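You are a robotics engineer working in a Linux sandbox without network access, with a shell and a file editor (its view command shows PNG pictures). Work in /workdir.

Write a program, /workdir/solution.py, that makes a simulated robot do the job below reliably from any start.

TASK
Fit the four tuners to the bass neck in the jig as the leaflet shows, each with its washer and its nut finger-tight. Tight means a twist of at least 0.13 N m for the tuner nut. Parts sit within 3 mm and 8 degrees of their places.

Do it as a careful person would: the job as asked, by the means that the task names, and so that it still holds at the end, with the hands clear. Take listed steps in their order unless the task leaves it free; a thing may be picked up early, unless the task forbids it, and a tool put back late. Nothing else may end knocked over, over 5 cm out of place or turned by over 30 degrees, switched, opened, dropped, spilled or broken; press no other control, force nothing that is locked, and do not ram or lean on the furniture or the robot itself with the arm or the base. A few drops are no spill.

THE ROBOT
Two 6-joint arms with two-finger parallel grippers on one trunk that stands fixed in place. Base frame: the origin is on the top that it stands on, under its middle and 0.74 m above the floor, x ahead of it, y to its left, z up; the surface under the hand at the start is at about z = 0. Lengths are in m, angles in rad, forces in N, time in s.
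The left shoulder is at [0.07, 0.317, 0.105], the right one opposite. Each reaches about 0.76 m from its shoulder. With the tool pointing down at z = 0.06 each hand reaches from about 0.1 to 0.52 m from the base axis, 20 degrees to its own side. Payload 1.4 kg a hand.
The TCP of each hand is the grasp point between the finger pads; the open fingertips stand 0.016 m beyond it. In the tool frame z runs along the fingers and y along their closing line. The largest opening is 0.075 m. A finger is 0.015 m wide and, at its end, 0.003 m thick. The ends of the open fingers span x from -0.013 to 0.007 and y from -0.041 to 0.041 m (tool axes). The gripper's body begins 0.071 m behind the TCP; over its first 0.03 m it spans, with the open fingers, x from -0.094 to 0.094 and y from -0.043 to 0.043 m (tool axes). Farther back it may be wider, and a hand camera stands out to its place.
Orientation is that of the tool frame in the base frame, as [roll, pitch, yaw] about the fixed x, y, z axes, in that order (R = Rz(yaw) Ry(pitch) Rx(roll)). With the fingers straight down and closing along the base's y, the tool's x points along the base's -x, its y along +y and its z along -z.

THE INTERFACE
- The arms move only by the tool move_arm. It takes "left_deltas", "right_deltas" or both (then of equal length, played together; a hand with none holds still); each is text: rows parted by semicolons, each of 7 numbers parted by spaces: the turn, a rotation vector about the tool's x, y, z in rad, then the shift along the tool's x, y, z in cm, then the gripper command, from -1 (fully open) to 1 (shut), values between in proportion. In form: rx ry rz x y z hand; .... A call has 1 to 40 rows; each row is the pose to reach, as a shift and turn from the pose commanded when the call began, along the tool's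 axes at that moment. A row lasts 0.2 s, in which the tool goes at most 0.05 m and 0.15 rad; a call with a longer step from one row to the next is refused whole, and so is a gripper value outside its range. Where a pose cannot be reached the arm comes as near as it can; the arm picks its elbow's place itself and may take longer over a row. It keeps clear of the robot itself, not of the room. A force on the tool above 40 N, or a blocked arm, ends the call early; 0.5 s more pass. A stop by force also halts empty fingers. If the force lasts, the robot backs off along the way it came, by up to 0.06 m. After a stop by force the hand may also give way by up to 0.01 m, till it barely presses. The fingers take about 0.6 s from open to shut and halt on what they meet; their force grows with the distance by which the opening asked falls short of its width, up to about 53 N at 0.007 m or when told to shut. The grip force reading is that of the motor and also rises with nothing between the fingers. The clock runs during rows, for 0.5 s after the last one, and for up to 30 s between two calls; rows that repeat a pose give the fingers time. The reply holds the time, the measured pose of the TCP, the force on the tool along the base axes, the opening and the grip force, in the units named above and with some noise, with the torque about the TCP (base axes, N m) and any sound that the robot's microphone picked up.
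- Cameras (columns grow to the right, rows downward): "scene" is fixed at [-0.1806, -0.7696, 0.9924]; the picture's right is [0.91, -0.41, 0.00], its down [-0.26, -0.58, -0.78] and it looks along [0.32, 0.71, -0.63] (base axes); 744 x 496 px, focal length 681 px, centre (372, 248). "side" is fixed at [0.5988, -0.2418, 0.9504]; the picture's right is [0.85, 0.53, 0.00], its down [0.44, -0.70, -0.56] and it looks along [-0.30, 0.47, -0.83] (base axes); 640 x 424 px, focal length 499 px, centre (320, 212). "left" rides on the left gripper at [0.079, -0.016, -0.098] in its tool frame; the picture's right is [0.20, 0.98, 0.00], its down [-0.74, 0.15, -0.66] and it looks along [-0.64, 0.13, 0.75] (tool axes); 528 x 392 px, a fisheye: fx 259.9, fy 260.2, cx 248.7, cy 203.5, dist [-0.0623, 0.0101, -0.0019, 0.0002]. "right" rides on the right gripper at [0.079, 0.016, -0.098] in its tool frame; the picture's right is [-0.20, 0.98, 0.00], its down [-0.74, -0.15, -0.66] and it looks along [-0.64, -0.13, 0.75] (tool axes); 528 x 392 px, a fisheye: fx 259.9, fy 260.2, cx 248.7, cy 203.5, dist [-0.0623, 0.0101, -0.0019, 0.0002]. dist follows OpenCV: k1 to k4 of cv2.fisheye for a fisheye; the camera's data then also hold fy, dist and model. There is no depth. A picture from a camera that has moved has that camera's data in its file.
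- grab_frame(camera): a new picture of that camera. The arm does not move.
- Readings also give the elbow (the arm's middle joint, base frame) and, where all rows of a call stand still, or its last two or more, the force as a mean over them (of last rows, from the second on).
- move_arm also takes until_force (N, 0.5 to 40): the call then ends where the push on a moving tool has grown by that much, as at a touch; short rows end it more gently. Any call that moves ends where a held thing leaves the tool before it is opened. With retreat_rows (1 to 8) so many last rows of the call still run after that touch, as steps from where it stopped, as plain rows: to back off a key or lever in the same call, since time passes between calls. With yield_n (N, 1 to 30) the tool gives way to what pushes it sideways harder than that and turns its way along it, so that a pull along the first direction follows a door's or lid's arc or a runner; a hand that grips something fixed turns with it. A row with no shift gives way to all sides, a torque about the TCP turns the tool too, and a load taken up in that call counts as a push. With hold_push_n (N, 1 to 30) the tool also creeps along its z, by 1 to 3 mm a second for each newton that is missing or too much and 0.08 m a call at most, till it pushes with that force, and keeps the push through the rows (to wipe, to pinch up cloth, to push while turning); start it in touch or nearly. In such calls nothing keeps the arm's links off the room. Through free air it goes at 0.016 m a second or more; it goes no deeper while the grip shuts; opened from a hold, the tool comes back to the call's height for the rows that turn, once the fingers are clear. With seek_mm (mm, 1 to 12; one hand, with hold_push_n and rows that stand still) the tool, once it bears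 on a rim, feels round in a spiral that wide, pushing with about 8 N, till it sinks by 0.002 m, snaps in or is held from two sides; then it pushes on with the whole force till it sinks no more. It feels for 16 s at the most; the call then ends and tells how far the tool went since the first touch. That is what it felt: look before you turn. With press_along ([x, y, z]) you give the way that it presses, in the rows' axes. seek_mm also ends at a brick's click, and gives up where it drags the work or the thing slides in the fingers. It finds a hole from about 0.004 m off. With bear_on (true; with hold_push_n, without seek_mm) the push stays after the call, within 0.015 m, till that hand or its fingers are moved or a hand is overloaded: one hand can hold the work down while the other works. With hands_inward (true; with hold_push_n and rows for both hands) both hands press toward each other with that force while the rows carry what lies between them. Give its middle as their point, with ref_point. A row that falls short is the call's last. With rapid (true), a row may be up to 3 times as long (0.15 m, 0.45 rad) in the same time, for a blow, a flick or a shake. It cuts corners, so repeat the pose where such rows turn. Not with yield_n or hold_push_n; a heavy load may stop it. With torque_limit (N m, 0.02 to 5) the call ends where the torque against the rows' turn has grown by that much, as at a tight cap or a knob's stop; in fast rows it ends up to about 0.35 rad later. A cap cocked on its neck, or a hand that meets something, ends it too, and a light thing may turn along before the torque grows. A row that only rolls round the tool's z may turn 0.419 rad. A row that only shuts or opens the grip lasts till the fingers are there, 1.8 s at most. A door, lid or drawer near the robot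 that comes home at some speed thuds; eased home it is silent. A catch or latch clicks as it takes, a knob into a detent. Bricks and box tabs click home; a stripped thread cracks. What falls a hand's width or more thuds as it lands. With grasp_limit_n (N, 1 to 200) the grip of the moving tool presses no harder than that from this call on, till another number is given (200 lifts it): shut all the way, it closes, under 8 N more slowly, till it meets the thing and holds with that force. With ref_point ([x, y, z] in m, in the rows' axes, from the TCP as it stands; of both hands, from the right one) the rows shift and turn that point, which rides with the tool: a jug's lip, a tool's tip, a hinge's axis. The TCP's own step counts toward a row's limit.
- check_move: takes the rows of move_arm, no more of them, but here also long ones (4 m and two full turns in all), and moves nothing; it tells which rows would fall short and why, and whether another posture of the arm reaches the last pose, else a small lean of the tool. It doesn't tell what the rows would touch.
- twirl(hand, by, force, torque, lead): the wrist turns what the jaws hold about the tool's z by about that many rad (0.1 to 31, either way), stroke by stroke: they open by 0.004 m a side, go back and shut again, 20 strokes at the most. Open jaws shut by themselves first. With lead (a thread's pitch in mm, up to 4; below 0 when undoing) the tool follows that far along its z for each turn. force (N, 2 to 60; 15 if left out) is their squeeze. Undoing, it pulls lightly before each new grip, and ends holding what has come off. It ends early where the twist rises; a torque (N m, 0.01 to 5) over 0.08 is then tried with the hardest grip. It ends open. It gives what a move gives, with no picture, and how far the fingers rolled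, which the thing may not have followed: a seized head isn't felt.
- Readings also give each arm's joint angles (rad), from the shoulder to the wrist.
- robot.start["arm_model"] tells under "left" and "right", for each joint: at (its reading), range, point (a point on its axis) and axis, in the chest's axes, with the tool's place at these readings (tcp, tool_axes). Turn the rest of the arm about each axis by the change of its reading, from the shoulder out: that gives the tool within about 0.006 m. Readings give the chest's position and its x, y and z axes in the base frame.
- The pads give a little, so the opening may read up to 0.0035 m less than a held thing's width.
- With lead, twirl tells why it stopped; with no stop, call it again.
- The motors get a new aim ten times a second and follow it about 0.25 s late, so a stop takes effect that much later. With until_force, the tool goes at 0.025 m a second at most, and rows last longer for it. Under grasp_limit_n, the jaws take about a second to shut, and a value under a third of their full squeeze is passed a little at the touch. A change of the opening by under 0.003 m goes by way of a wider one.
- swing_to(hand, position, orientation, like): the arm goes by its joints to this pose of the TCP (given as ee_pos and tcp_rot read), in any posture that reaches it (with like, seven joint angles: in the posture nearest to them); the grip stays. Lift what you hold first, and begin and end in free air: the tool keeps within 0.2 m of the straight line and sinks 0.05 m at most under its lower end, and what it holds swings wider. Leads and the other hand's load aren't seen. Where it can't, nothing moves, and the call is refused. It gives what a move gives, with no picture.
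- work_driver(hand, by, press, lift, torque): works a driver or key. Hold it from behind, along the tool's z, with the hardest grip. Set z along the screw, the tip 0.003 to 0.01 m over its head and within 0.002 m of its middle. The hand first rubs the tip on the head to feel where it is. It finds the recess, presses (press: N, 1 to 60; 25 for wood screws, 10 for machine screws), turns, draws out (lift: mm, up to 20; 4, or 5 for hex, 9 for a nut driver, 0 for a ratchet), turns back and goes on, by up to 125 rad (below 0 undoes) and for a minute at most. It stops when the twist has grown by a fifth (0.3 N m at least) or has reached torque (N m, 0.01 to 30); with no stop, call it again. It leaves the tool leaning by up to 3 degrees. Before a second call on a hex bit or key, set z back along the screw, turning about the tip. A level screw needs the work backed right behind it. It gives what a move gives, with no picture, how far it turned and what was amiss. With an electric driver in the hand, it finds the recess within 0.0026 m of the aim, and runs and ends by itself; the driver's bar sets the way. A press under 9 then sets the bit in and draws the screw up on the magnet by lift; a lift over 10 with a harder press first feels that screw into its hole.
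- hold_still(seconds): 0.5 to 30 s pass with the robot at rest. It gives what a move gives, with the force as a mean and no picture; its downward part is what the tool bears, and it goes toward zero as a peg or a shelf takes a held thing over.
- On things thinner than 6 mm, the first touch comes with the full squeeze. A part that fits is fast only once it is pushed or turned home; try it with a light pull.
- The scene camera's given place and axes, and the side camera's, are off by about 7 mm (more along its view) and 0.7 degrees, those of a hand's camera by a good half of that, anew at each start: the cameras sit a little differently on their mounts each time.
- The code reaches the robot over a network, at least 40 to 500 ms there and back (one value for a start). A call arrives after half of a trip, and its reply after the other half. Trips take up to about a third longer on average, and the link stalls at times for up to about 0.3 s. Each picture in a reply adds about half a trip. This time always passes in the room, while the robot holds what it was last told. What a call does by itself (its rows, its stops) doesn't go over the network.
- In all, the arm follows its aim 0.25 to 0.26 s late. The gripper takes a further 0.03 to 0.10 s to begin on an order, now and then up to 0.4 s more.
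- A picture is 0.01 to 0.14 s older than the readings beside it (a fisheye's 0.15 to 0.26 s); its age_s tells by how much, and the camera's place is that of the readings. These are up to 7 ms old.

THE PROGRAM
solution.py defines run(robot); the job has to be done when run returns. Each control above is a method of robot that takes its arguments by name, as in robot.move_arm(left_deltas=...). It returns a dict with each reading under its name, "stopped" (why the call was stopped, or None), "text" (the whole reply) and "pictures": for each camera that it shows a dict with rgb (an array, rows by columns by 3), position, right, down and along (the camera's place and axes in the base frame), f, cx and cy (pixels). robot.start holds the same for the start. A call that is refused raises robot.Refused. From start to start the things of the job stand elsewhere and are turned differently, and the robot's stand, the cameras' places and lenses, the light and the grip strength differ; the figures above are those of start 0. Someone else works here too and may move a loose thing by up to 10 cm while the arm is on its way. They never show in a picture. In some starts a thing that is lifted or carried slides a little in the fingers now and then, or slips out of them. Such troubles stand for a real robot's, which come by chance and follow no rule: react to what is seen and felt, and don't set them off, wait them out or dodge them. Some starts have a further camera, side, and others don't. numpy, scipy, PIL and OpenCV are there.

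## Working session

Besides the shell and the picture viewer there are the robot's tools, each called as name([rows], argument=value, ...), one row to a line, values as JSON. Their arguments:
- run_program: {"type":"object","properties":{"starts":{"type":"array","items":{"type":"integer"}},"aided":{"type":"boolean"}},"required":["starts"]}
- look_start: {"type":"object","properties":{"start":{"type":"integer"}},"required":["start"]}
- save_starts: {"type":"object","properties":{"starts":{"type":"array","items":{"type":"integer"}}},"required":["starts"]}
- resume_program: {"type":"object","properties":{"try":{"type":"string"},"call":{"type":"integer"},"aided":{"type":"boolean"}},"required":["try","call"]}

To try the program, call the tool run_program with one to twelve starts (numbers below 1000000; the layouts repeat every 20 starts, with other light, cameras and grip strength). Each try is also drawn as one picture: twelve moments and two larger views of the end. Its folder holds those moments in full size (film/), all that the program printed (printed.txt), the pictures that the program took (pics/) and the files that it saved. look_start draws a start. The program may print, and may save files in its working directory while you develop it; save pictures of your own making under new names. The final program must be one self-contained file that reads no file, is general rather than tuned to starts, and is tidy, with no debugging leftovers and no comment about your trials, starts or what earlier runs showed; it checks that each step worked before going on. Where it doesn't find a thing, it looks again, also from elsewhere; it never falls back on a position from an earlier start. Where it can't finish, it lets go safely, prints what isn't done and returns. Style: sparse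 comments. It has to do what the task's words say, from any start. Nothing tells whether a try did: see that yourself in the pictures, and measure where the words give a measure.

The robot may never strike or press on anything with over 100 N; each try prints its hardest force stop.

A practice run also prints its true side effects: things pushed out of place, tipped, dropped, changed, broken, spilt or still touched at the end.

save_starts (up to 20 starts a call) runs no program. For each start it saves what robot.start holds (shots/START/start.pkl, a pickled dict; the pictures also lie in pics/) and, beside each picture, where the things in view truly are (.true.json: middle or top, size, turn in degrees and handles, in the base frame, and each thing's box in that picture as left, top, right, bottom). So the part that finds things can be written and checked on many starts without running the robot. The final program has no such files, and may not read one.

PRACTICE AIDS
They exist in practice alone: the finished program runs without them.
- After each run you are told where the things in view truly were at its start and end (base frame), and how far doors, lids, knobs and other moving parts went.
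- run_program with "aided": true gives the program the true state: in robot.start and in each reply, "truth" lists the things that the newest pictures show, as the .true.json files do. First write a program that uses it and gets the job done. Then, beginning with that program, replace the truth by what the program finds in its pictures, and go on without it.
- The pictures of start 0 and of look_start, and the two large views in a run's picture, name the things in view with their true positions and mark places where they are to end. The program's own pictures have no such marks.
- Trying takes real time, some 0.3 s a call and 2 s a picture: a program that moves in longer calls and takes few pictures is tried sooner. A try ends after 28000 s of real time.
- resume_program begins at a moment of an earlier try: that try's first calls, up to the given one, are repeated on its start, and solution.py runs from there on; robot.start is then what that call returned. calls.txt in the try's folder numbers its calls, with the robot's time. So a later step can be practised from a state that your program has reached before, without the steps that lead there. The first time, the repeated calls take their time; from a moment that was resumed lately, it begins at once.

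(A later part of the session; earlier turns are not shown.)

```bash
cd /workdir; python3 -c "
import pickle, json, cv2, numpy as np
for i in range(20):
    s=pickle.load(open(f'shots/{i}/start.pkl','rb'))
    t=json.load(open(f'shots/{i}/pics/000_scene.true.json'))
    print(i, list(s['pictures']), s['left_ee_pos'], s['right_ee_pos'], s['chest position'], s['pictures']['scene']['position'], s['pictures']['scene']['rgb'].shape, s['pictures']['scene']['f'], s['pictures'].get('side',{}).get('position'))
    for th in t['things']:
        print('    ',th['name'],th['centre'],th['yaw'],th['tilt'], th['size'] if th['name'] in ('bass neck',) else '')
"
```

```text
0 ['scene', 'right', 'left', 'side'] [0.1604, 0.5404, 0.1183] [0.3983, -0.2947, 0.1312] [0.0001, 0.0, 0.1049] [-0.1806 -0.7696  0.9924] (496, 744, 3) 681.4 [ 0.5988 -0.2418  0.9504]
     bass neck [0.471, 0.268, 0.016] -91.0 0 [0.528, 0.088, 0.031]
     bass tuner [0.435, 0.572, 0.027] -88.0 0 
     tuner washer [0.337, 0.273, 0.016] 92.0 0 
     bass tuner [0.161, 0.475, 0.027] -73.0 0 
     tuner washer [0.339, 0.233, 0.016] 92.0 0 
     bass tuner [0.346, 0.419, 0.027] -96.0 0 
     tuner washer [0.34, 0.193, 0.016] 92.0 0 
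     bass tuner [0.37, 0.346, 0.027] -95.0 0 
     tuner washer [0.341, 0.154, 0.016] 92.0 0 
     tuner nut [0.336, 0.541, 0.004] 142.0 0 
     tuner nut [0.338, 0.053, 0.004] 32.0 0 
     tuner nut [0.244, 0.331, 0.014] 160.0 0 
     tuner nut [0.284, 0.179, 0.009] -145.0 37 
     thumb nut [0.297, -0.304, 0.067] -90.0 0 
     scrap tray [0.392, -0.195, 0.016] -90.0 0 
     tube cage [0.297, -0.43, 0.123] -90.0 0 
1 ['scene', 'right', 'left', 'side'] [0.3981, 0.295, 0.1119] [0.3993, -0.2948, 0.1191] [-0.0001, -0.0001, 0.105] [-0.3803 -0.6178  0.9168] (496, 744, 3) 681.4 [ 0.2777 -0.6944  0.5785]
     bass neck [0.483, 0.046, 0.016] -90.0 0 [0.528, 0.088, 0.031]
     bass tuner [0.38, 0.342, 0.027] 8.0 0 
     tuner washer [0.335, 0.106, 0.016] 86.0 0 
     bass tuner [0.357, 0.253, 0.027] -95.0 0 
     tuner washer [0.333, 0.067, 0.016] 86.0 0 
     bass tuner [0.385, 0.169, 0.027] -89.0 0 
     tuner washer [0.33, 0.027, 0.016] 86.0 0 
     bass tuner [0.265, 0.308, 0.027] 105.0 0 
     tuner washer [0.328, -0.013, 0.016] 86.0 0 
     tuner nut [0.363, -0.133, 0.004] 28.0 0 
     tuner nut [0.282, 0.094, 0.01] -1.0 54 
     tuner nut [0.276, 0.144, 0.014] 148.0 0 
     tuner nut [0.179, 0.039, 0.004] -105.0 0 
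     scrap tray [0.392, -0.395, 0.016] -90.0 0 
     blown tube [0.247, -0.405, 0.052] -90.0 0 
     tube rest [0.247, -0.405, 0.01] -90.0 0 
2 ['scene', 'right', 'left', 'side'] [0.3963, 0.2955, 0.1129] [0.3973, -0.2956, 0.1195] [-0.0001, 0.0001, 0.105] [ 0.0707 -0.3811  0.8803] (496, 744, 3) 681.4 [ 0.2333 -0.9856  0.7671]
     bass neck [0.469, 0.037, 0.016] -91.0 0 [0.528, 0.088, 0.031]
     bass tuner [0.157, 0.224, 0.027] 80.0 0 
     tuner washer [0.338, 0.089, 0.016] 94.0 0 
     bass tuner [0.365, 0.287, 0.027] -113.0 0 
     tuner washer [0.341, 0.049, 0.016] 94.0 0 
     bass tuner [0.411, 0.384, 0.027] 50.0 0 
     tuner washer [0.343, 0.009, 0.016] 94.0 0 
     bass tuner [0.34, 0.192, 0.027] 140.0 0 
     tuner washer [0.346, -0.031, 0.016] 94.0 0 
     tuner nut [0.371, -0.088, 0.004] -52.0 0 
     tuner nut [0.378, -0.146, 0.004] 105.0 0 
     tuner nut [0.29, 0.007, 0.004] -113.0 0 
     tuner nut [0.247, -0.051, 0.014] -167.0 0 
     scrap tray [0.392, -0.395, 0.016] -90.0 0 
     blown tube [0.247, -0.405, 0.052] -90.0 0 
     tube rest [0.247, -0.405, 0.01] -90.0 0 
3 ['scene', 'right', 'left', 'side'] [0.3966, 0.295, 0.1129] [0.398, -0.2953, 0.1192] [0.0, -0.0001, 0.1051] [ 0.0411 -0.4434  0.8548] (496, 744, 3) 681.4 [ 0.5417 -0.6705  1.1237]
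     bass neck [0.471, 0.014, 0.016] -89.0 0 [0.528, 0.088, 0.031]
     bass tuner [0.197, 0.366, 0.027] 38.0 0 
     tuner washer [0.338, 0.075, 0.016] 90.0 0 
     bass tuner [0.366, 0.262, 0.027] -71.0 0 
     tuner washer [0.338, 0.035, 0.016] 90.0 0 
     bass tuner [0.344, 0.376, 0.027] 154.0 0 
     tuner washer [0.338, -0.005, 0.016] 90.0 0 
     bass tuner [0.365, 0.137, 0.027] -90.0 0 
     tuner washer [0.338, -0.045, 0.016] 90.0 0 
     tuner nut [0.287, 0.115, 0.01] 82.0 90 
     tuner nut [0.372, -0.099, 0.004] -121.0 0 
     tuner nut [0.285, 0.004, 0.009] 35.0 33 
     tuner nut [0.358, 0.187, 0.004] -63.0 0 
     scrap tray [0.392, -0.395, 0.016] -90.0 0 
     blown tube [0.247, -0.405, 0.052] -90.0 0 
     tube rest [0.247, -0.405, 0.01] -90.0 0 
4 ['scene', 'right', 'left', 'side'] [0.3965, 0.2954, 0.1129] [0.3968, -0.2957, 0.1193] [-0.0001, -0.0, 0.1049] [-0.2143 -0.4788  0.7518] (496, 744, 3) 681.4 [-0.2699 -0.0326  1.3316]
     bass neck [0.374, 0.028, 0.016] -90.0 0 [0.528, 0.088, 0.031]
     bass tuner [0.293, 0.413, 0.027] 12.0 0 
     tuner washer [0.224, 0.115, 0.016] 96.0 0 
     bass tuner [0.265, 0.318, 0.027] -56.0 0 
     tuner washer [0.228, 0.076, 0.016] 96.0 0 
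     bass tuner [0.249, 0.249, 0.027] -91.0 0 
     tuner washer [0.233, 0.036, 0.016] 96.0 0 
     bass tuner [0.252, 0.19, 0.027] -102.0 0 
     tuner washer [0.237, -0.004, 0.016] 96.0 0 
     tuner nut [0.293, -0.02, 0.008] 6.0 36 
     tuner nut [0.148, 0.202, 0.014] 137.0 0 
     tuner nut [0.171, 0.083, 0.014] -68.0 0 
     tuner nut [0.159, -0.028, 0.014] -171.0 0 
     scrap tray [0.292, -0.345, 0.016] -90.0 0 
     thumb nut [0.197, -0.454, 0.067] -90.0 0 
     bass neck leaflet [0.541, 0.069, 0.133] -90.0 0 
5 ['scene', 'right', 'left', 'side'] [0.3981, 0.2953, 0.1122] [0.3974, -0.2956, 0.1191] [0.0, -0.0001, 0.1051] [-0.1547 -0.5006  0.7049] (496, 744, 3) 681.4 [ 0.1283 -0.0076  1.0433]
     bass neck [0.478, 0.0, 0.016] -90.0 0 [0.528, 0.088, 0.031]
     bass tuner [0.398, 0.365, 0.027] -123.0 0 
     tuner washer [0.334, 0.079, 0.016] 94.0 0 
     bass tuner [0.361, 0.244, 0.027] 90.0 0 
     tuner washer [0.337, 0.039, 0.016] 94.0 0 
     bass tuner [0.282, 0.32, 0.027] -136.0 0 
     tuner washer [0.34, -0.001, 0.016] 94.0 0 
     bass tuner [0.368, 0.142, 0.027] -89.0 0 
     tuner washer [0.343, -0.04, 0.016] 94.0 0 
     tuner nut [0.366, -0.113, 0.004] -74.0 0 
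     tuner nut [0.295, 0.044, 0.004] 52.0 180 
     tuner nut [0.391, 0.048, 0.012] 161.0 0 
     tuner nut [0.309, 0.197, 0.004] 85.0 0 
     scrap tray [0.392, -0.395, 0.016] -90.0 0 
     blown tube [0.247, -0.405, 0.052] -90.0 0 
     tube rest [0.247, -0.405, 0.01] -90.0 0 
6 ['scene', 'right', 'left', 'side'] [0.3969, 0.2953, 0.1124] [0.3973, -0.2952, 0.1188] [-0.0, -0.0001, 0.105] [-0.0042 -0.3836  0.8902] (496, 744, 3) 681.4 [-0.2476 -0.7501  1.4976]
     bass neck [0.466, -0.013, 0.016] -91.0 0 [0.528, 0.088, 0.031]
     bass tuner [0.4, 0.358, 0.027] 87.0 0 
     tuner washer [0.342, 0.008, 0.016] 90.0 0 
     bass tuner [0.349, 0.296, 0.027] 83.0 0 
     tuner washer [0.342, -0.032, 0.016] 90.0 0 
     bass tuner [0.354, 0.215, 0.027] -112.0 0 
     tuner washer [0.342, -0.072, 0.016] 90.0 0 
     bass tuner [0.349, 0.128, 0.027] -96.0 0 
     tuner washer [0.342, -0.112, 0.016] 90.0 0 
     tuner nut [0.285, -0.081, 0.009] 94.0 35 
     tuner nut [0.246, -0.084, 0.014] -7.0 0 
     tuner nut [0.254, 0.128, 0.014] 138.0 0 
     tuner nut [0.194, -0.064, 0.004] 41.0 0 
     scrap tray [0.392, -0.395, 0.016] -90.0 0 
     blown tube [0.247, -0.405, 0.052] -90.0 0 
     tube rest [0.247, -0.405, 0.01] -90.0 0 
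7 ['scene', 'right', 'left', 'side'] [0.3968, 0.2947, 0.1127] [0.3984, -0.2959, 0.1193] [0.0, 0.0001, 0.1048] [-0.1697 -0.574   0.6548] (496, 744, 3) 681.4 [ 0.0148 -0.1053  1.0339]
     bass neck [0.466, -0.03, 0.016] -89.0 0 [0.528, 0.088, 0.031]
     bass tuner [0.407, 0.374, 0.027] 24.0 0 
     tuner washer [0.338, 0.075, 0.016] 90.0 0 
     bass tuner [0.352, 0.239, 0.027] -99.0 0 
     tuner washer [0.338, 0.035, 0.016] 90.0 0 
     bass tuner [0.355, 0.171, 0.027] -76.0 0 
     tuner washer [0.338, -0.005, 0.016] 90.0 0 
     bass tuner [0.311, 0.351, 0.027] 159.0 0 
     tuner washer [0.338, -0.045, 0.016] 90.0 0 
     tuner nut [0.25, 0.149, 0.014] -68.0 0 
     tuner nut [0.237, 0.192, 0.014] 78.0 0 
     tuner nut [0.371, -0.11, 0.004] 42.0 0 
     tuner nut [0.29, -0.048, 0.004] 113.0 0 
     scrap tray [0.392, -0.395, 0.016] -90.0 0 
     blown tube [0.247, -0.405, 0.052] -90.0 0 
     tube rest [0.247, -0.405, 0.01] -90.0 0 
8 ['scene', 'right', 'left', 'side'] [0.3974, 0.2948, 0.1123] [0.3993, -0.2955, 0.1192] [-0.0002, 0.0002, 0.1049] [-0.1633 -0.418   0.796 ] (496, 744, 3) 681.4 [ 0.5686 -0.5112  0.7954]
     bass neck [0.458, -0.018, 0.016] -90.0 0 [0.528, 0.088, 0.031]
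     bass tuner [0.353, 0.315, 0.027] -85.0 0 
     tuner washer [0.338, 0.125, 0.016] 90.0 0 
     bass tuner [0.499, 0.428, 0.027] -120.0 0 
     tuner washer [0.338, 0.085, 0.016] 90.0 0 
     bass tuner [0.18, 0.359, 0.027] 3.0 0 
     tuner washer [0.338, 0.045, 0.016] 90.0 0 
     bass tuner [0.363, 0.185, 0.027] -95.0 0 
     tuner washer [0.338, 0.005, 0.016] 90.0 0 
     tuner nut [0.384, 0.237, 0.004] -6.0 0 
     tuner nut [0.294, 0.163, 0.004] 96.0 0 
     tuner nut [0.291, 0.061, 0.004] -159.0 0 
     tuner nut [0.25, 0.098, 0.014] -117.0 0 
     scrap tray [0.392, -0.345, 0.016] -90.0 0 
     blown tube [0.247, -0.355, 0.052] -90.0 0 
     thumb nut [0.297, -0.454, 0.067] -90.0 0 
9 ['scene', 'right', 'left', 'side'] [0.3978, 0.2952, 0.1077] [0.3968, -0.2956, 0.1193] [-0.0001, 0.0001, 0.105] [-0.0432 -0.3501  0.8527] (496, 744, 3) 681.4 [0.1312 0.2451 0.9927]
     bass neck [0.466, 0.034, 0.016] -91.0 0 [0.528, 0.088, 0.031]
     bass tuner [0.314, 0.317, 0.027] -90.0 0 
     tuner washer [0.342, 0.055, 0.016] 90.0 0 
     bass tuner [0.442, 0.374, 0.027] -104.0 0 
     tuner washer [0.342, 0.015, 0.016] 90.0 0 
     bass tuner [0.367, 0.238, 0.027] -144.0 0 
     tuner washer [0.341, -0.025, 0.016] 90.0 0 
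     bass tuner [0.364, 0.127, 0.027] -100.0 0 
     tuner washer [0.341, -0.065, 0.016] 90.0 0 
     tuner nut [0.373, -0.124, 0.004] 93.0 0 
     tuner nut [0.271, 0.205, 0.014] -86.0 0 
     tuner nut [0.241, 0.081, 0.014] -96.0 0 
     tuner nut [0.283, -0.046, 0.009] -1.0 45 
     scrap tray [0.392, -0.395, 0.016] -90.0 0 
     blown tube [0.247, -0.405, 0.052] -90.0 0 
     tube rest [0.247, -0.405, 0.01] -90.0 0 
10 ['scene', 'right', 'left', 'side'] [0.397, 0.2955, 0.1162] [0.3939, -0.2955, 0.1232] [0.0001, 0.0, 0.1051] [-0.3187 -0.6634  0.9974] (496, 744, 3) 681.4 [ 0.5663 -0.4824  0.765 ]
     bass neck [0.421, 0.026, 0.016] -92.0 0 [0.528, 0.088, 0.031]
     bass tuner [0.345, 0.431, 0.027] 99.0 0 
     tuner washer [0.288, 0.125, 0.016] 90.0 0 
     bass tuner [0.308, 0.329, 0.027] -89.0 0 
     tuner washer [0.288, 0.085, 0.016] 90.0 0 
     bass tuner [0.169, 0.358, 0.027] -79.0 0 
     tuner washer [0.288, 0.045, 0.016] 90.0 0 
     bass tuner [0.315, 0.187, 0.027] -90.0 0 
     tuner washer [0.288, 0.005, 0.016] 90.0 0 
     tuner nut [0.288, -0.06, 0.004] 91.0 0 
     tuner nut [0.242, 0.177, 0.004] -164.0 0 
     tuner nut [0.202, 0.248, 0.014] 19.0 0 
     tuner nut [0.205, -0.018, 0.014] 12.0 0 
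     scrap tray [0.342, -0.345, 0.016] -90.0 0 
     blown tube [0.197, -0.355, 0.052] -90.0 0 
     thumb nut [0.247, -0.454, 0.067] -90.0 0 
11 ['scene', 'right', 'left', 'side'] [0.3967, 0.2957, 0.1126] [0.3967, -0.2956, 0.1195] [-0.0001, -0.0, 0.1048] [-0.1706 -0.6124  1.0572] (496, 744, 3) 681.4 [ 0.3811 -0.5014  0.7985]
     bass neck [0.475, 0.055, 0.016] -90.0 0 [0.528, 0.088, 0.031]
     bass tuner [0.229, 0.365, 0.027] -106.0 0 
     tuner washer [0.314, 0.078, 0.016] 91.0 0 
     bass tuner [0.351, 0.329, 0.027] -137.0 0 
     tuner washer [0.315, 0.038, 0.016] 91.0 0 
     bass tuner [0.347, 0.201, 0.027] -90.0 0 
     tuner washer [0.316, -0.002, 0.016] 91.0 0 
     bass tuner [0.351, 0.144, 0.027] -91.0 0 
     tuner washer [0.317, -0.042, 0.016] 91.0 0 
     tuner nut [0.328, -0.147, 0.004] 29.0 0 
     tuner nut [0.26, 0.073, 0.014] -16.0 0 
     tuner nut [0.256, -0.029, 0.014] -17.0 0 
     tuner nut [0.241, 0.015, 0.014] 50.0 0 
     scrap tray [0.392, -0.395, 0.016] -90.0 0 
     blown tube [0.247, -0.405, 0.052] -90.0 0 
     tube rest [0.247, -0.405, 0.01] -90.0 0 
12 ['scene', 'right', 'left', 'side'] [0.3965, 0.2951, 0.1132] [0.3976, -0.2951, 0.1194] [-0.0001, -0.0001, 0.105] [-0.1971 -0.5361  0.7459] (496, 744, 3) 681.4 [-0.054  -0.276   1.3787]
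     bass neck [0.476, -0.021, 0.016] -90.0 0 [0.528, 0.088, 0.031]
     bass tuner [0.42, 0.375, 0.027] -36.0 0 
     tuner washer [0.348, -0.033, 0.016] 80.0 0 
     bass tuner [0.16, 0.21, 0.027] -168.0 0 
     tuner washer [0.341, -0.073, 0.016] 80.0 0 
     bass tuner [0.364, 0.269, 0.027] 10.0 0 
     tuner washer [0.334, -0.112, 0.016] 80.0 0 
     bass tuner [0.371, 0.095, 0.027] -63.0 0 
     tuner washer [0.327, -0.151, 0.016] 80.0 0 
     tuner nut [0.182, 0.113, 0.004] -65.0 0 
     tuner nut [0.316, 0.389, 0.004] 28.0 0 
     tuner nut [0.401, -0.025, 0.012] 149.0 0 
     tuner nut [0.205, -0.044, 0.004] -79.0 0 
     scrap tray [0.392, -0.395, 0.016] -90.0 0 
     blown tube [0.247, -0.405, 0.052] -90.0 0 
     tube rest [0.247, -0.405, 0.01] -90.0 0 
13 ['scene', 'right', 'left', 'side'] [0.3967, 0.2955, 0.1128] [0.3976, -0.295, 0.1189] [0.0002, 0.0, 0.1051] [-0.0476 -0.53    0.7721] (496, 744, 3) 654.6 [ 0.5305 -0.8011  1.0365]
     bass neck [0.475, -0.005, 0.016] -89.0 0 [0.528, 0.088, 0.031]
     bass tuner [0.365, 0.299, 0.027] -90.0 0 
     tuner washer [0.345, 0.076, 0.016] 88.0 0 
     bass tuner [0.322, 0.38, 0.027] 27.0 0 
     tuner washer [0.344, 0.036, 0.016] 88.0 0 
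     bass tuner [0.505, 0.351, 0.027] 55.0 0 
     tuner washer [0.343, -0.004, 0.016] 88.0 0 
     bass tuner [0.357, 0.225, 0.027] -43.0 0 
     tuner washer [0.341, -0.044, 0.016] 88.0 0 
     tuner nut [0.24, 0.113, 0.014] -5.0 0 
     tuner nut [0.185, 0.23, 0.004] -107.0 0 
     tuner nut [0.27, 0.035, 0.014] 100.0 0 
     tuner nut [0.284, 0.144, 0.009] 27.0 37 
     scrap tray [0.392, -0.395, 0.016] -90.0 0 
     blown tube [0.247, -0.405, 0.052] -90.0 0 
     tube rest [0.247, -0.405, 0.01] -90.0 0 
14 ['scene', 'right', 'left', 'side'] [0.3968, 0.2959, 0.1128] [0.3971, -0.2962, 0.1191] [-0.0, -0.0001, 0.105] [-0.0737 -0.3437  0.8728] (496, 744, 3) 681.4 [ 0.5184 -0.4177  0.8725]
     bass neck [0.481, 0.012, 0.016] -90.0 0 [0.528, 0.088, 0.031]
     bass tuner [0.38, 0.288, 0.027] -71.0 0 
     tuner washer [0.355, 0.069, 0.016] 89.0 0 
     bass tuner [0.263, 0.382, 0.027] -21.0 0 
     tuner washer [0.354, 0.029, 0.016] 89.0 0 
     bass tuner [0.373, -0.122, 0.027] 175.0 0 
     tuner washer [0.353, -0.011, 0.016] 89.0 0 
     bass tuner [0.346, 0.133, 0.027] -83.0 0 
     tuner washer [0.352, -0.051, 0.016] 89.0 0 
     tuner nut [0.39, 0.192, 0.004] 55.0 0 
     tuner nut [0.259, 0.013, 0.014] -122.0 0 
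     tuner nut [0.196, 0.073, 0.004] 58.0 0 
     tuner nut [0.294, -0.054, 0.004] 142.0 0 
     scrap tray [0.392, -0.395, 0.016] -90.0 0 
     blown tube [0.247, -0.405, 0.052] -90.0 0 
     tube rest [0.247, -0.405, 0.01] -90.0 0 
15 ['scene', 'right', 'left', 'side'] [0.3968, 0.2957, 0.1146] [0.3945, -0.2954, 0.1212] [0.0001, -0.0001, 0.1051] [-0.1968 -0.4651  0.7376] (496, 744, 3) 681.4 [-0.121  -0.2201  1.3262]
     bass neck [0.474, -0.014, 0.016] -91.0 0 [0.528, 0.088, 0.031]
     bass tuner [0.359, 0.351, 0.027] -46.0 0 
     tuner washer [0.338, 0.075, 0.016] 90.0 0 
     bass tuner [0.36, 0.269, 0.027] -113.0 0 
     tuner washer [0.338, 0.035, 0.016] 90.0 0 
     bass tuner [0.356, 0.195, 0.027] -96.0 0 
     tuner washer [0.338, -0.005, 0.016] 90.0 0 
     bass tuner [0.371, 0.132, 0.027] -93.0 0 
     tuner washer [0.338, -0.045, 0.016] 90.0 0 
     tuner nut [0.239, 0.338, 0.004] 162.0 0 
     tuner nut [0.349, -0.152, 0.004] -62.0 0 
     tuner nut [0.275, 0.181, 0.014] 37.0 0 
     tuner nut [0.337, -0.103, 0.004] 86.0 0 
     scrap tray [0.392, -0.395, 0.016] -90.0 0 
     blown tube [0.247, -0.405, 0.052] -90.0 0 
     tube rest [0.247, -0.405, 0.01] -90.0 0 
16 ['scene', 'right', 'left', 'side'] [0.3976, 0.2955, 0.1031] [0.3975, -0.2956, 0.1263] [0.0001, -0.0001, 0.105] [ 0.0659 -0.4227  0.8904] (496, 744, 3) 681.4 [ 0.4885 -0.278   1.3511]
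     bass neck [0.473, -0.016, 0.016] -89.0 0 [0.528, 0.088, 0.031]
     bass tuner [0.376, 0.358, 0.027] -88.0 0 
     tuner washer [0.338, 0.075, 0.016] 90.0 0 
     bass tuner [0.352, 0.273, 0.027] -88.0 0 
     tuner washer [0.338, 0.035, 0.016] 90.0 0 
     bass tuner [0.305, 0.148, 0.027] -156.0 0 
     tuner washer [0.338, -0.005, 0.016] 90.0 0 
     bass tuner [0.535, 0.319, 0.027] 25.0 0 
     tuner washer [0.338, -0.045, 0.016] 90.0 0 
     tuner nut [0.296, -0.034, 0.004] 172.0 180 
     tuner nut [0.272, 0.387, 0.004] 148.0 0 
     tuner nut [0.344, -0.093, 0.004] -166.0 0 
     tuner nut [0.216, -0.015, 0.004] 96.0 0 
     scrap tray [0.392, -0.395, 0.016] -90.0 0 
     blown tube [0.247, -0.405, 0.052] -90.0 0 
     tube rest [0.247, -0.405, 0.01] -90.0 0 
17 ['scene', 'right', 'left', 'side'] [0.3921, 0.2951, 0.1134] [0.3993, -0.2954, 0.1191] [-0.0001, -0.0, 0.1051] [ 0.6206 -0.4029  0.8305] (496, 744, 3) 510.0 [-0.1273 -0.6639  1.0921]
     bass neck [0.467, 0.016, 0.016] -90.0 0 [0.528, 0.088, 0.031]
     bass tuner [0.518, 0.341, 0.027] -77.0 0 
     tuner washer [0.338, 0.075, 0.016] 90.0 0 
     bass tuner [0.21, 0.346, 0.027] 39.0 0 
     tuner washer [0.338, 0.035, 0.016] 90.0 0 
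     bass tuner [0.32, 0.207, 0.027] -61.0 0 
     tuner washer [0.338, -0.005, 0.016] 90.0 0 
     bass tuner [0.363, 0.136, 0.027] -89.0 0 
     tuner washer [0.338, -0.045, 0.016] 90.0 0 
     tuner nut [0.253, 0.193, 0.014] 78.0 0 
     tuner nut [0.395, -0.138, 0.004] -77.0 0 
     tuner nut [0.208, -0.078, 0.004] -61.0 0 
     tuner nut [0.394, -0.064, 0.009] -108.0 37 
     scrap tray [0.392, -0.395, 0.016] -90.0 0 
     blown tube [0.247, -0.405, 0.052] -90.0 0 
     tube rest [0.247, -0.405, 0.01] -90.0 0 
18 ['scene', 'right', 'left', 'side'] [0.3968, 0.2949, 0.1124] [0.3967, -0.2955, 0.1187] [0.0, -0.0001, 0.105] [-0.0077 -0.3885  0.8623] (496, 744, 3) 681.4 [0.0057 0.2336 0.9852]
     bass neck [0.467, 0.016, 0.016] -90.0 0 [0.528, 0.088, 0.031]
     bass tuner [0.365, 0.299, 0.027] -90.0 0 
     tuner washer [0.32, 0.101, 0.016] 93.0 0 
     bass tuner [0.364, 0.187, 0.027] -101.0 0 
     tuner washer [0.322, 0.061, 0.016] 93.0 0 
     bass tuner [0.414, 0.385, 0.027] -5.0 0 
     tuner washer [0.324, 0.021, 0.016] 93.0 0 
     bass tuner [0.188, 0.362, 0.027] -160.0 0 
     tuner washer [0.326, -0.019, 0.016] 93.0 0 
     tuner nut [0.262, 0.197, 0.014] -89.0 0 
     tuner nut [0.298, 0.367, 0.004] 11.0 0 
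     tuner nut [0.196, -0.032, 0.004] 10.0 0 
     tuner nut [0.184, 0.16, 0.004] 73.0 0 
     scrap tray [0.392, -0.395, 0.016] -90.0 0 
     blown tube [0.247, -0.405, 0.052] -90.0 0 
     tube rest [0.247, -0.405, 0.01] -90.0 0 
19 ['scene', 'right', 'left', 'side'] [0.3967, 0.2956, 0.1121] [0.3972, -0.2958, 0.119] [-0.0001, -0.0001, 0.1051] [-0.4097 -0.6459  1.0017] (496, 744, 3) 681.4 [ 0.0301 -0.125   1.0506]
     bass neck [0.47, -0.019, 0.016] -90.0 0 [0.528, 0.088, 0.031]
     bass tuner [0.457, 0.298, 0.027] -82.0 0 
     tuner washer [0.338, 0.08, 0.016] 89.0 0 
     bass tuner [0.443, 0.384, 0.027] -65.0 0 
     tuner washer [0.337, 0.04, 0.016] 89.0 0 
     bass tuner [0.355, 0.242, 0.027] -73.0 0 
     tuner washer [0.337, 0.0, 0.016] 89.0 0 
     bass tuner [0.169, 0.332, 0.027] -125.0 0 
     tuner washer [0.336, -0.04, 0.016] 89.0 0 
     tuner nut [0.189, -0.007, 0.004] 77.0 0 
     tuner nut [0.317, 0.166, 0.004] -148.0 0 
     tuner nut [0.271, -0.068, 0.014] -66.0 0 
     tuner nut [0.401, 0.015, 0.008] -171.0 29 
     scrap tray [0.392, -0.395, 0.016] -90.0 0 
     blown tube [0.247, -0.405, 0.052] -90.0 0 
     tube rest [0.247, -0.405, 0.01] -90.0 0 
```

```bash
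cd /workdir; mkdir -p v; python3 -c "
import cv2, numpy as np
a=cv2.imread('shots/0/pics/000_scene.png')[90:400,290:650]
cv2.imwrite('v/a.png',cv2.resize(a,None,fx=4,fy=4,interpolation=cv2.INTER_CUBIC))
a=cv2.imread('shots/0/pics/000_side.png')[110:424,190:590]
cv2.imwrite('v/b.png',cv2.resize(a,None,fx=4,fy=4,interpolation=cv2.INTER_CUBIC))
"
```

```text
(no output)
```

View /workdir/v/a.png

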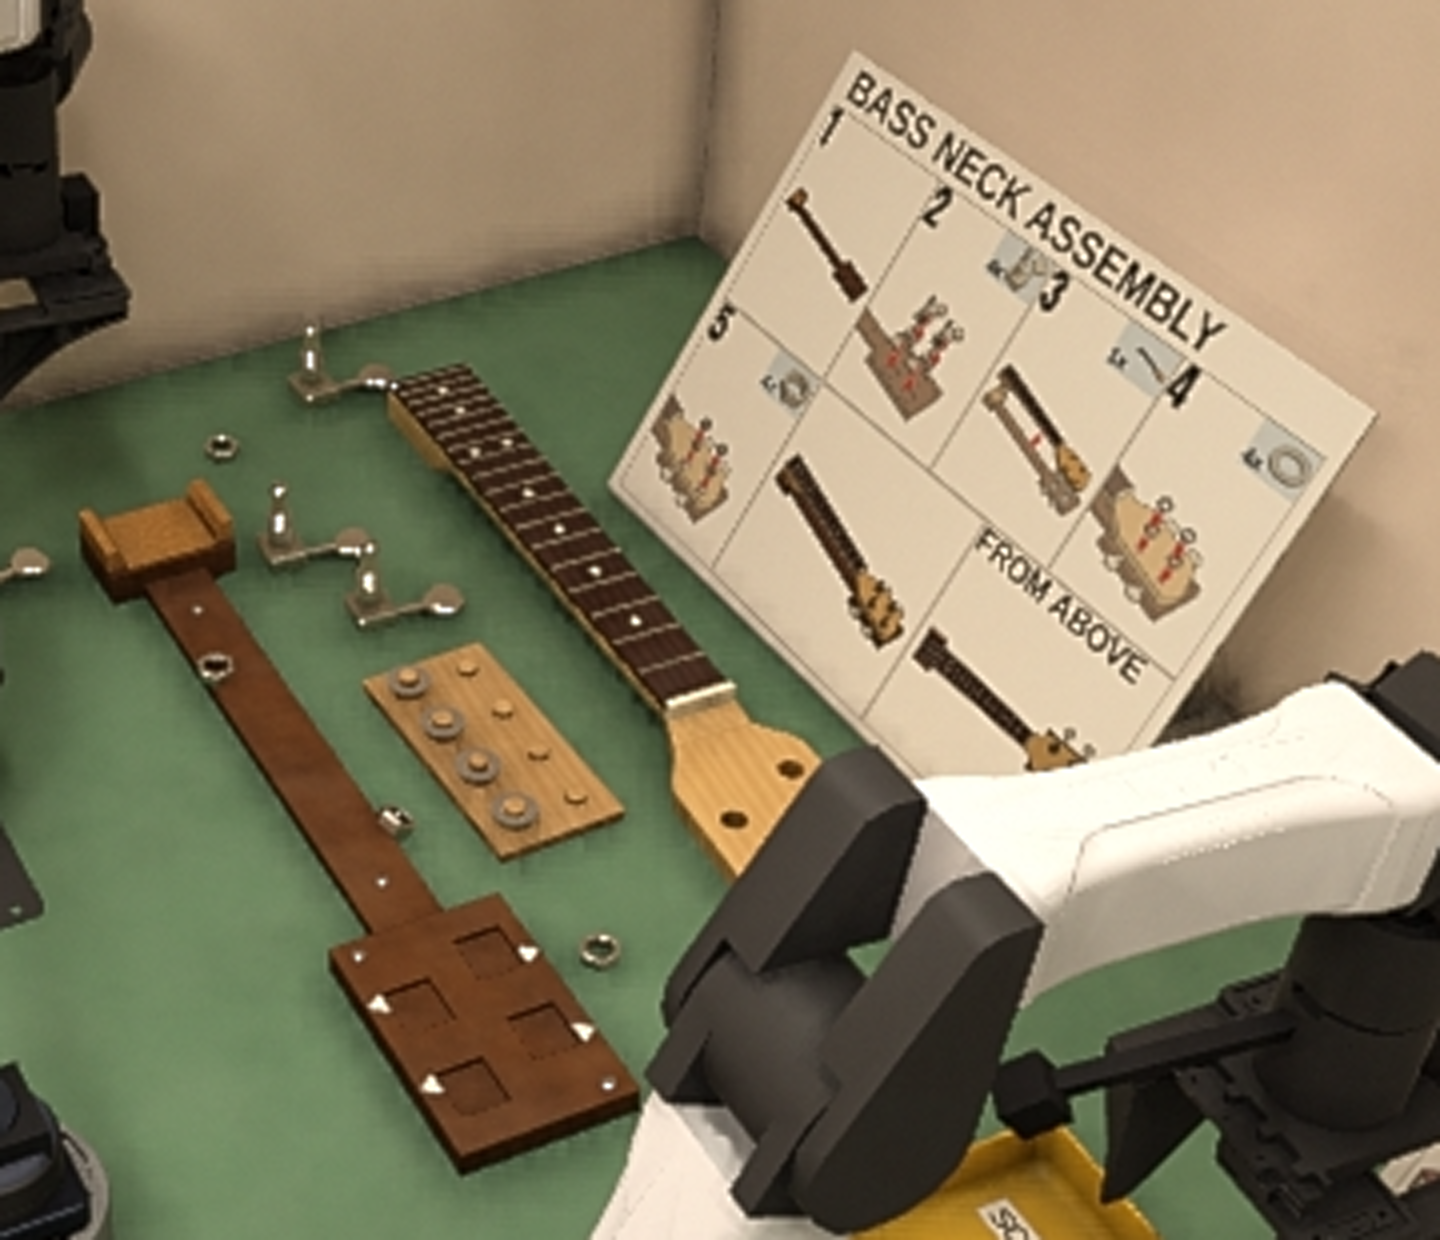

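View /workdir/v/b.png

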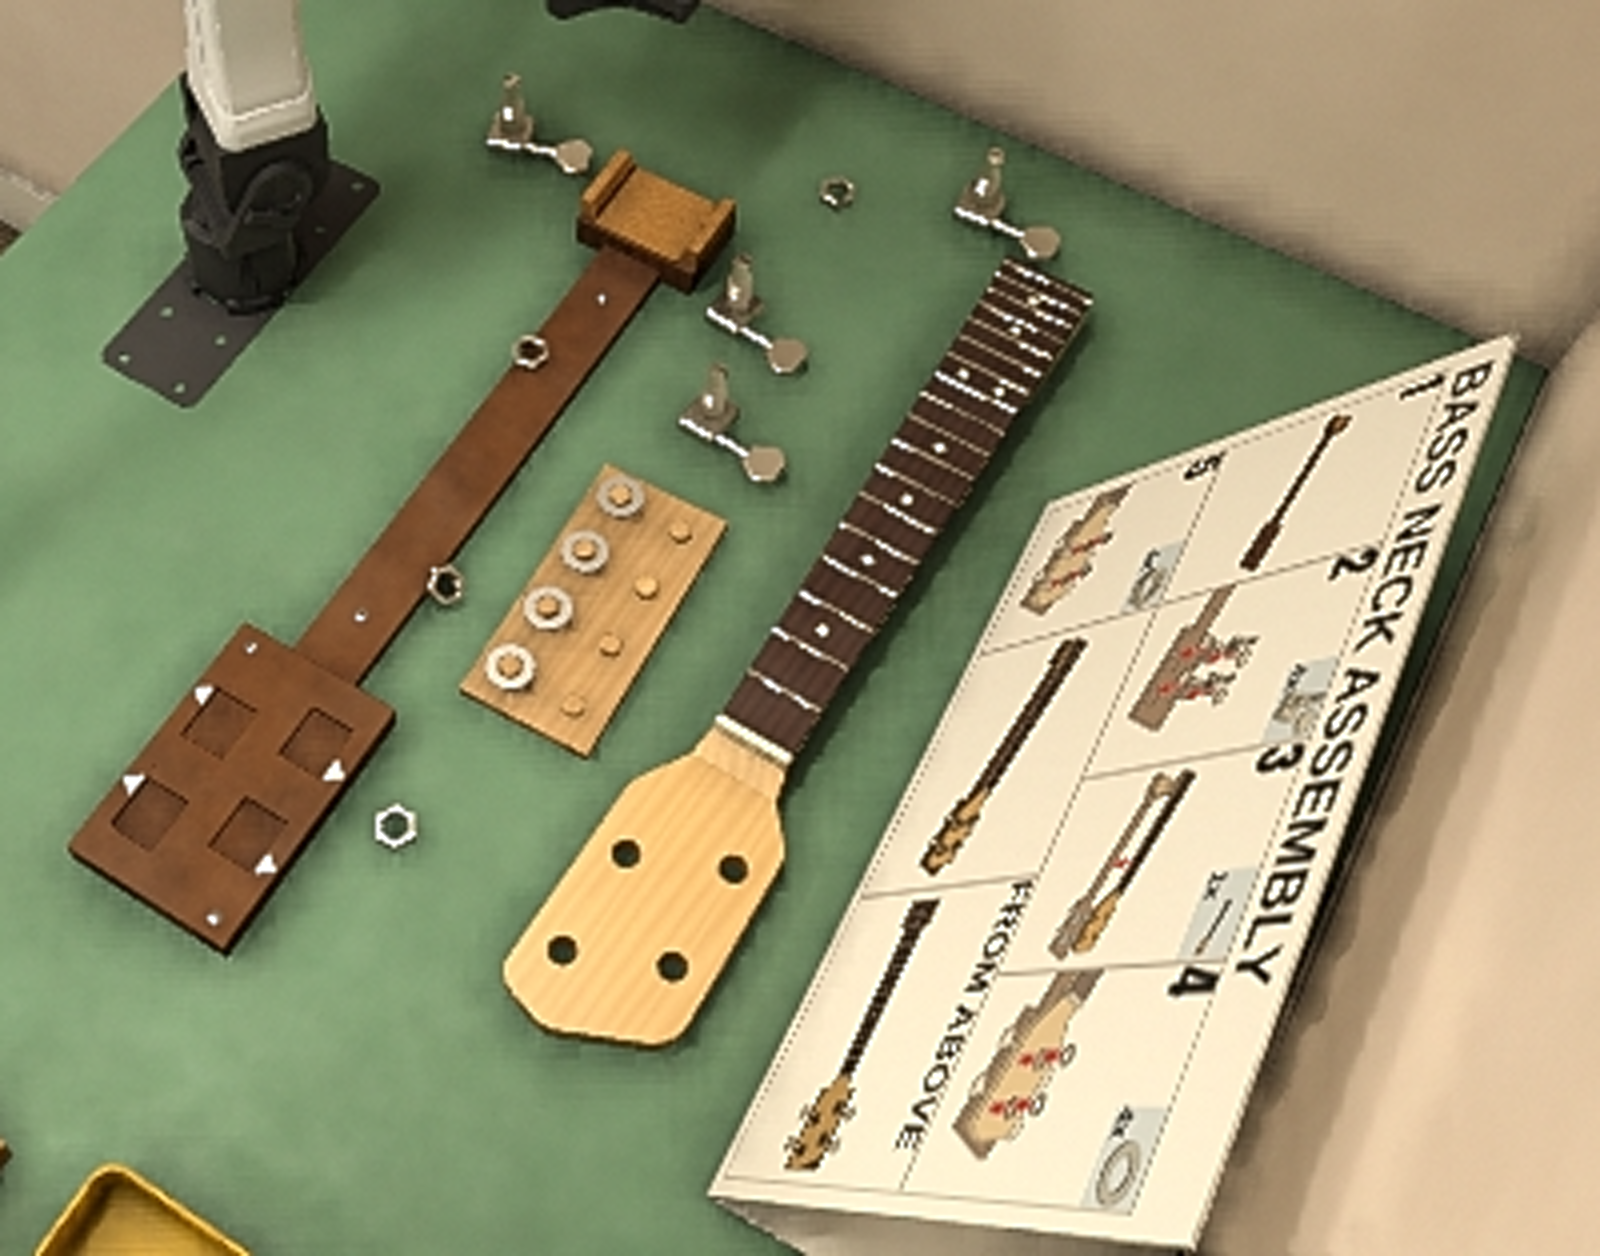

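```bash
cd /workdir; python3 -c "
import cv2, numpy as np
for name,cam in (('c','scene'),('d','side')):
  for part in (0,1):
    ims=[]
    for i in range(part*10,part*10+10):
        a=cv2.imread(f'shots/{i}/pics/000_{cam}.png')
        a=cv2.resize(a,(640,424),interpolation=cv2.INTER_AREA)
        cv2.putText(a,str(i),(10,30),0,1,(0,0,255),2)
        ims.append(a)
    ims+= [ims[0]*0]*2
    cv2.imwrite(f'v/{name}{part}.png',np.vstack([np.hstack(ims[r*3:r*3+3]) for r in range(4)]))
"
```

```text
(no output)
```

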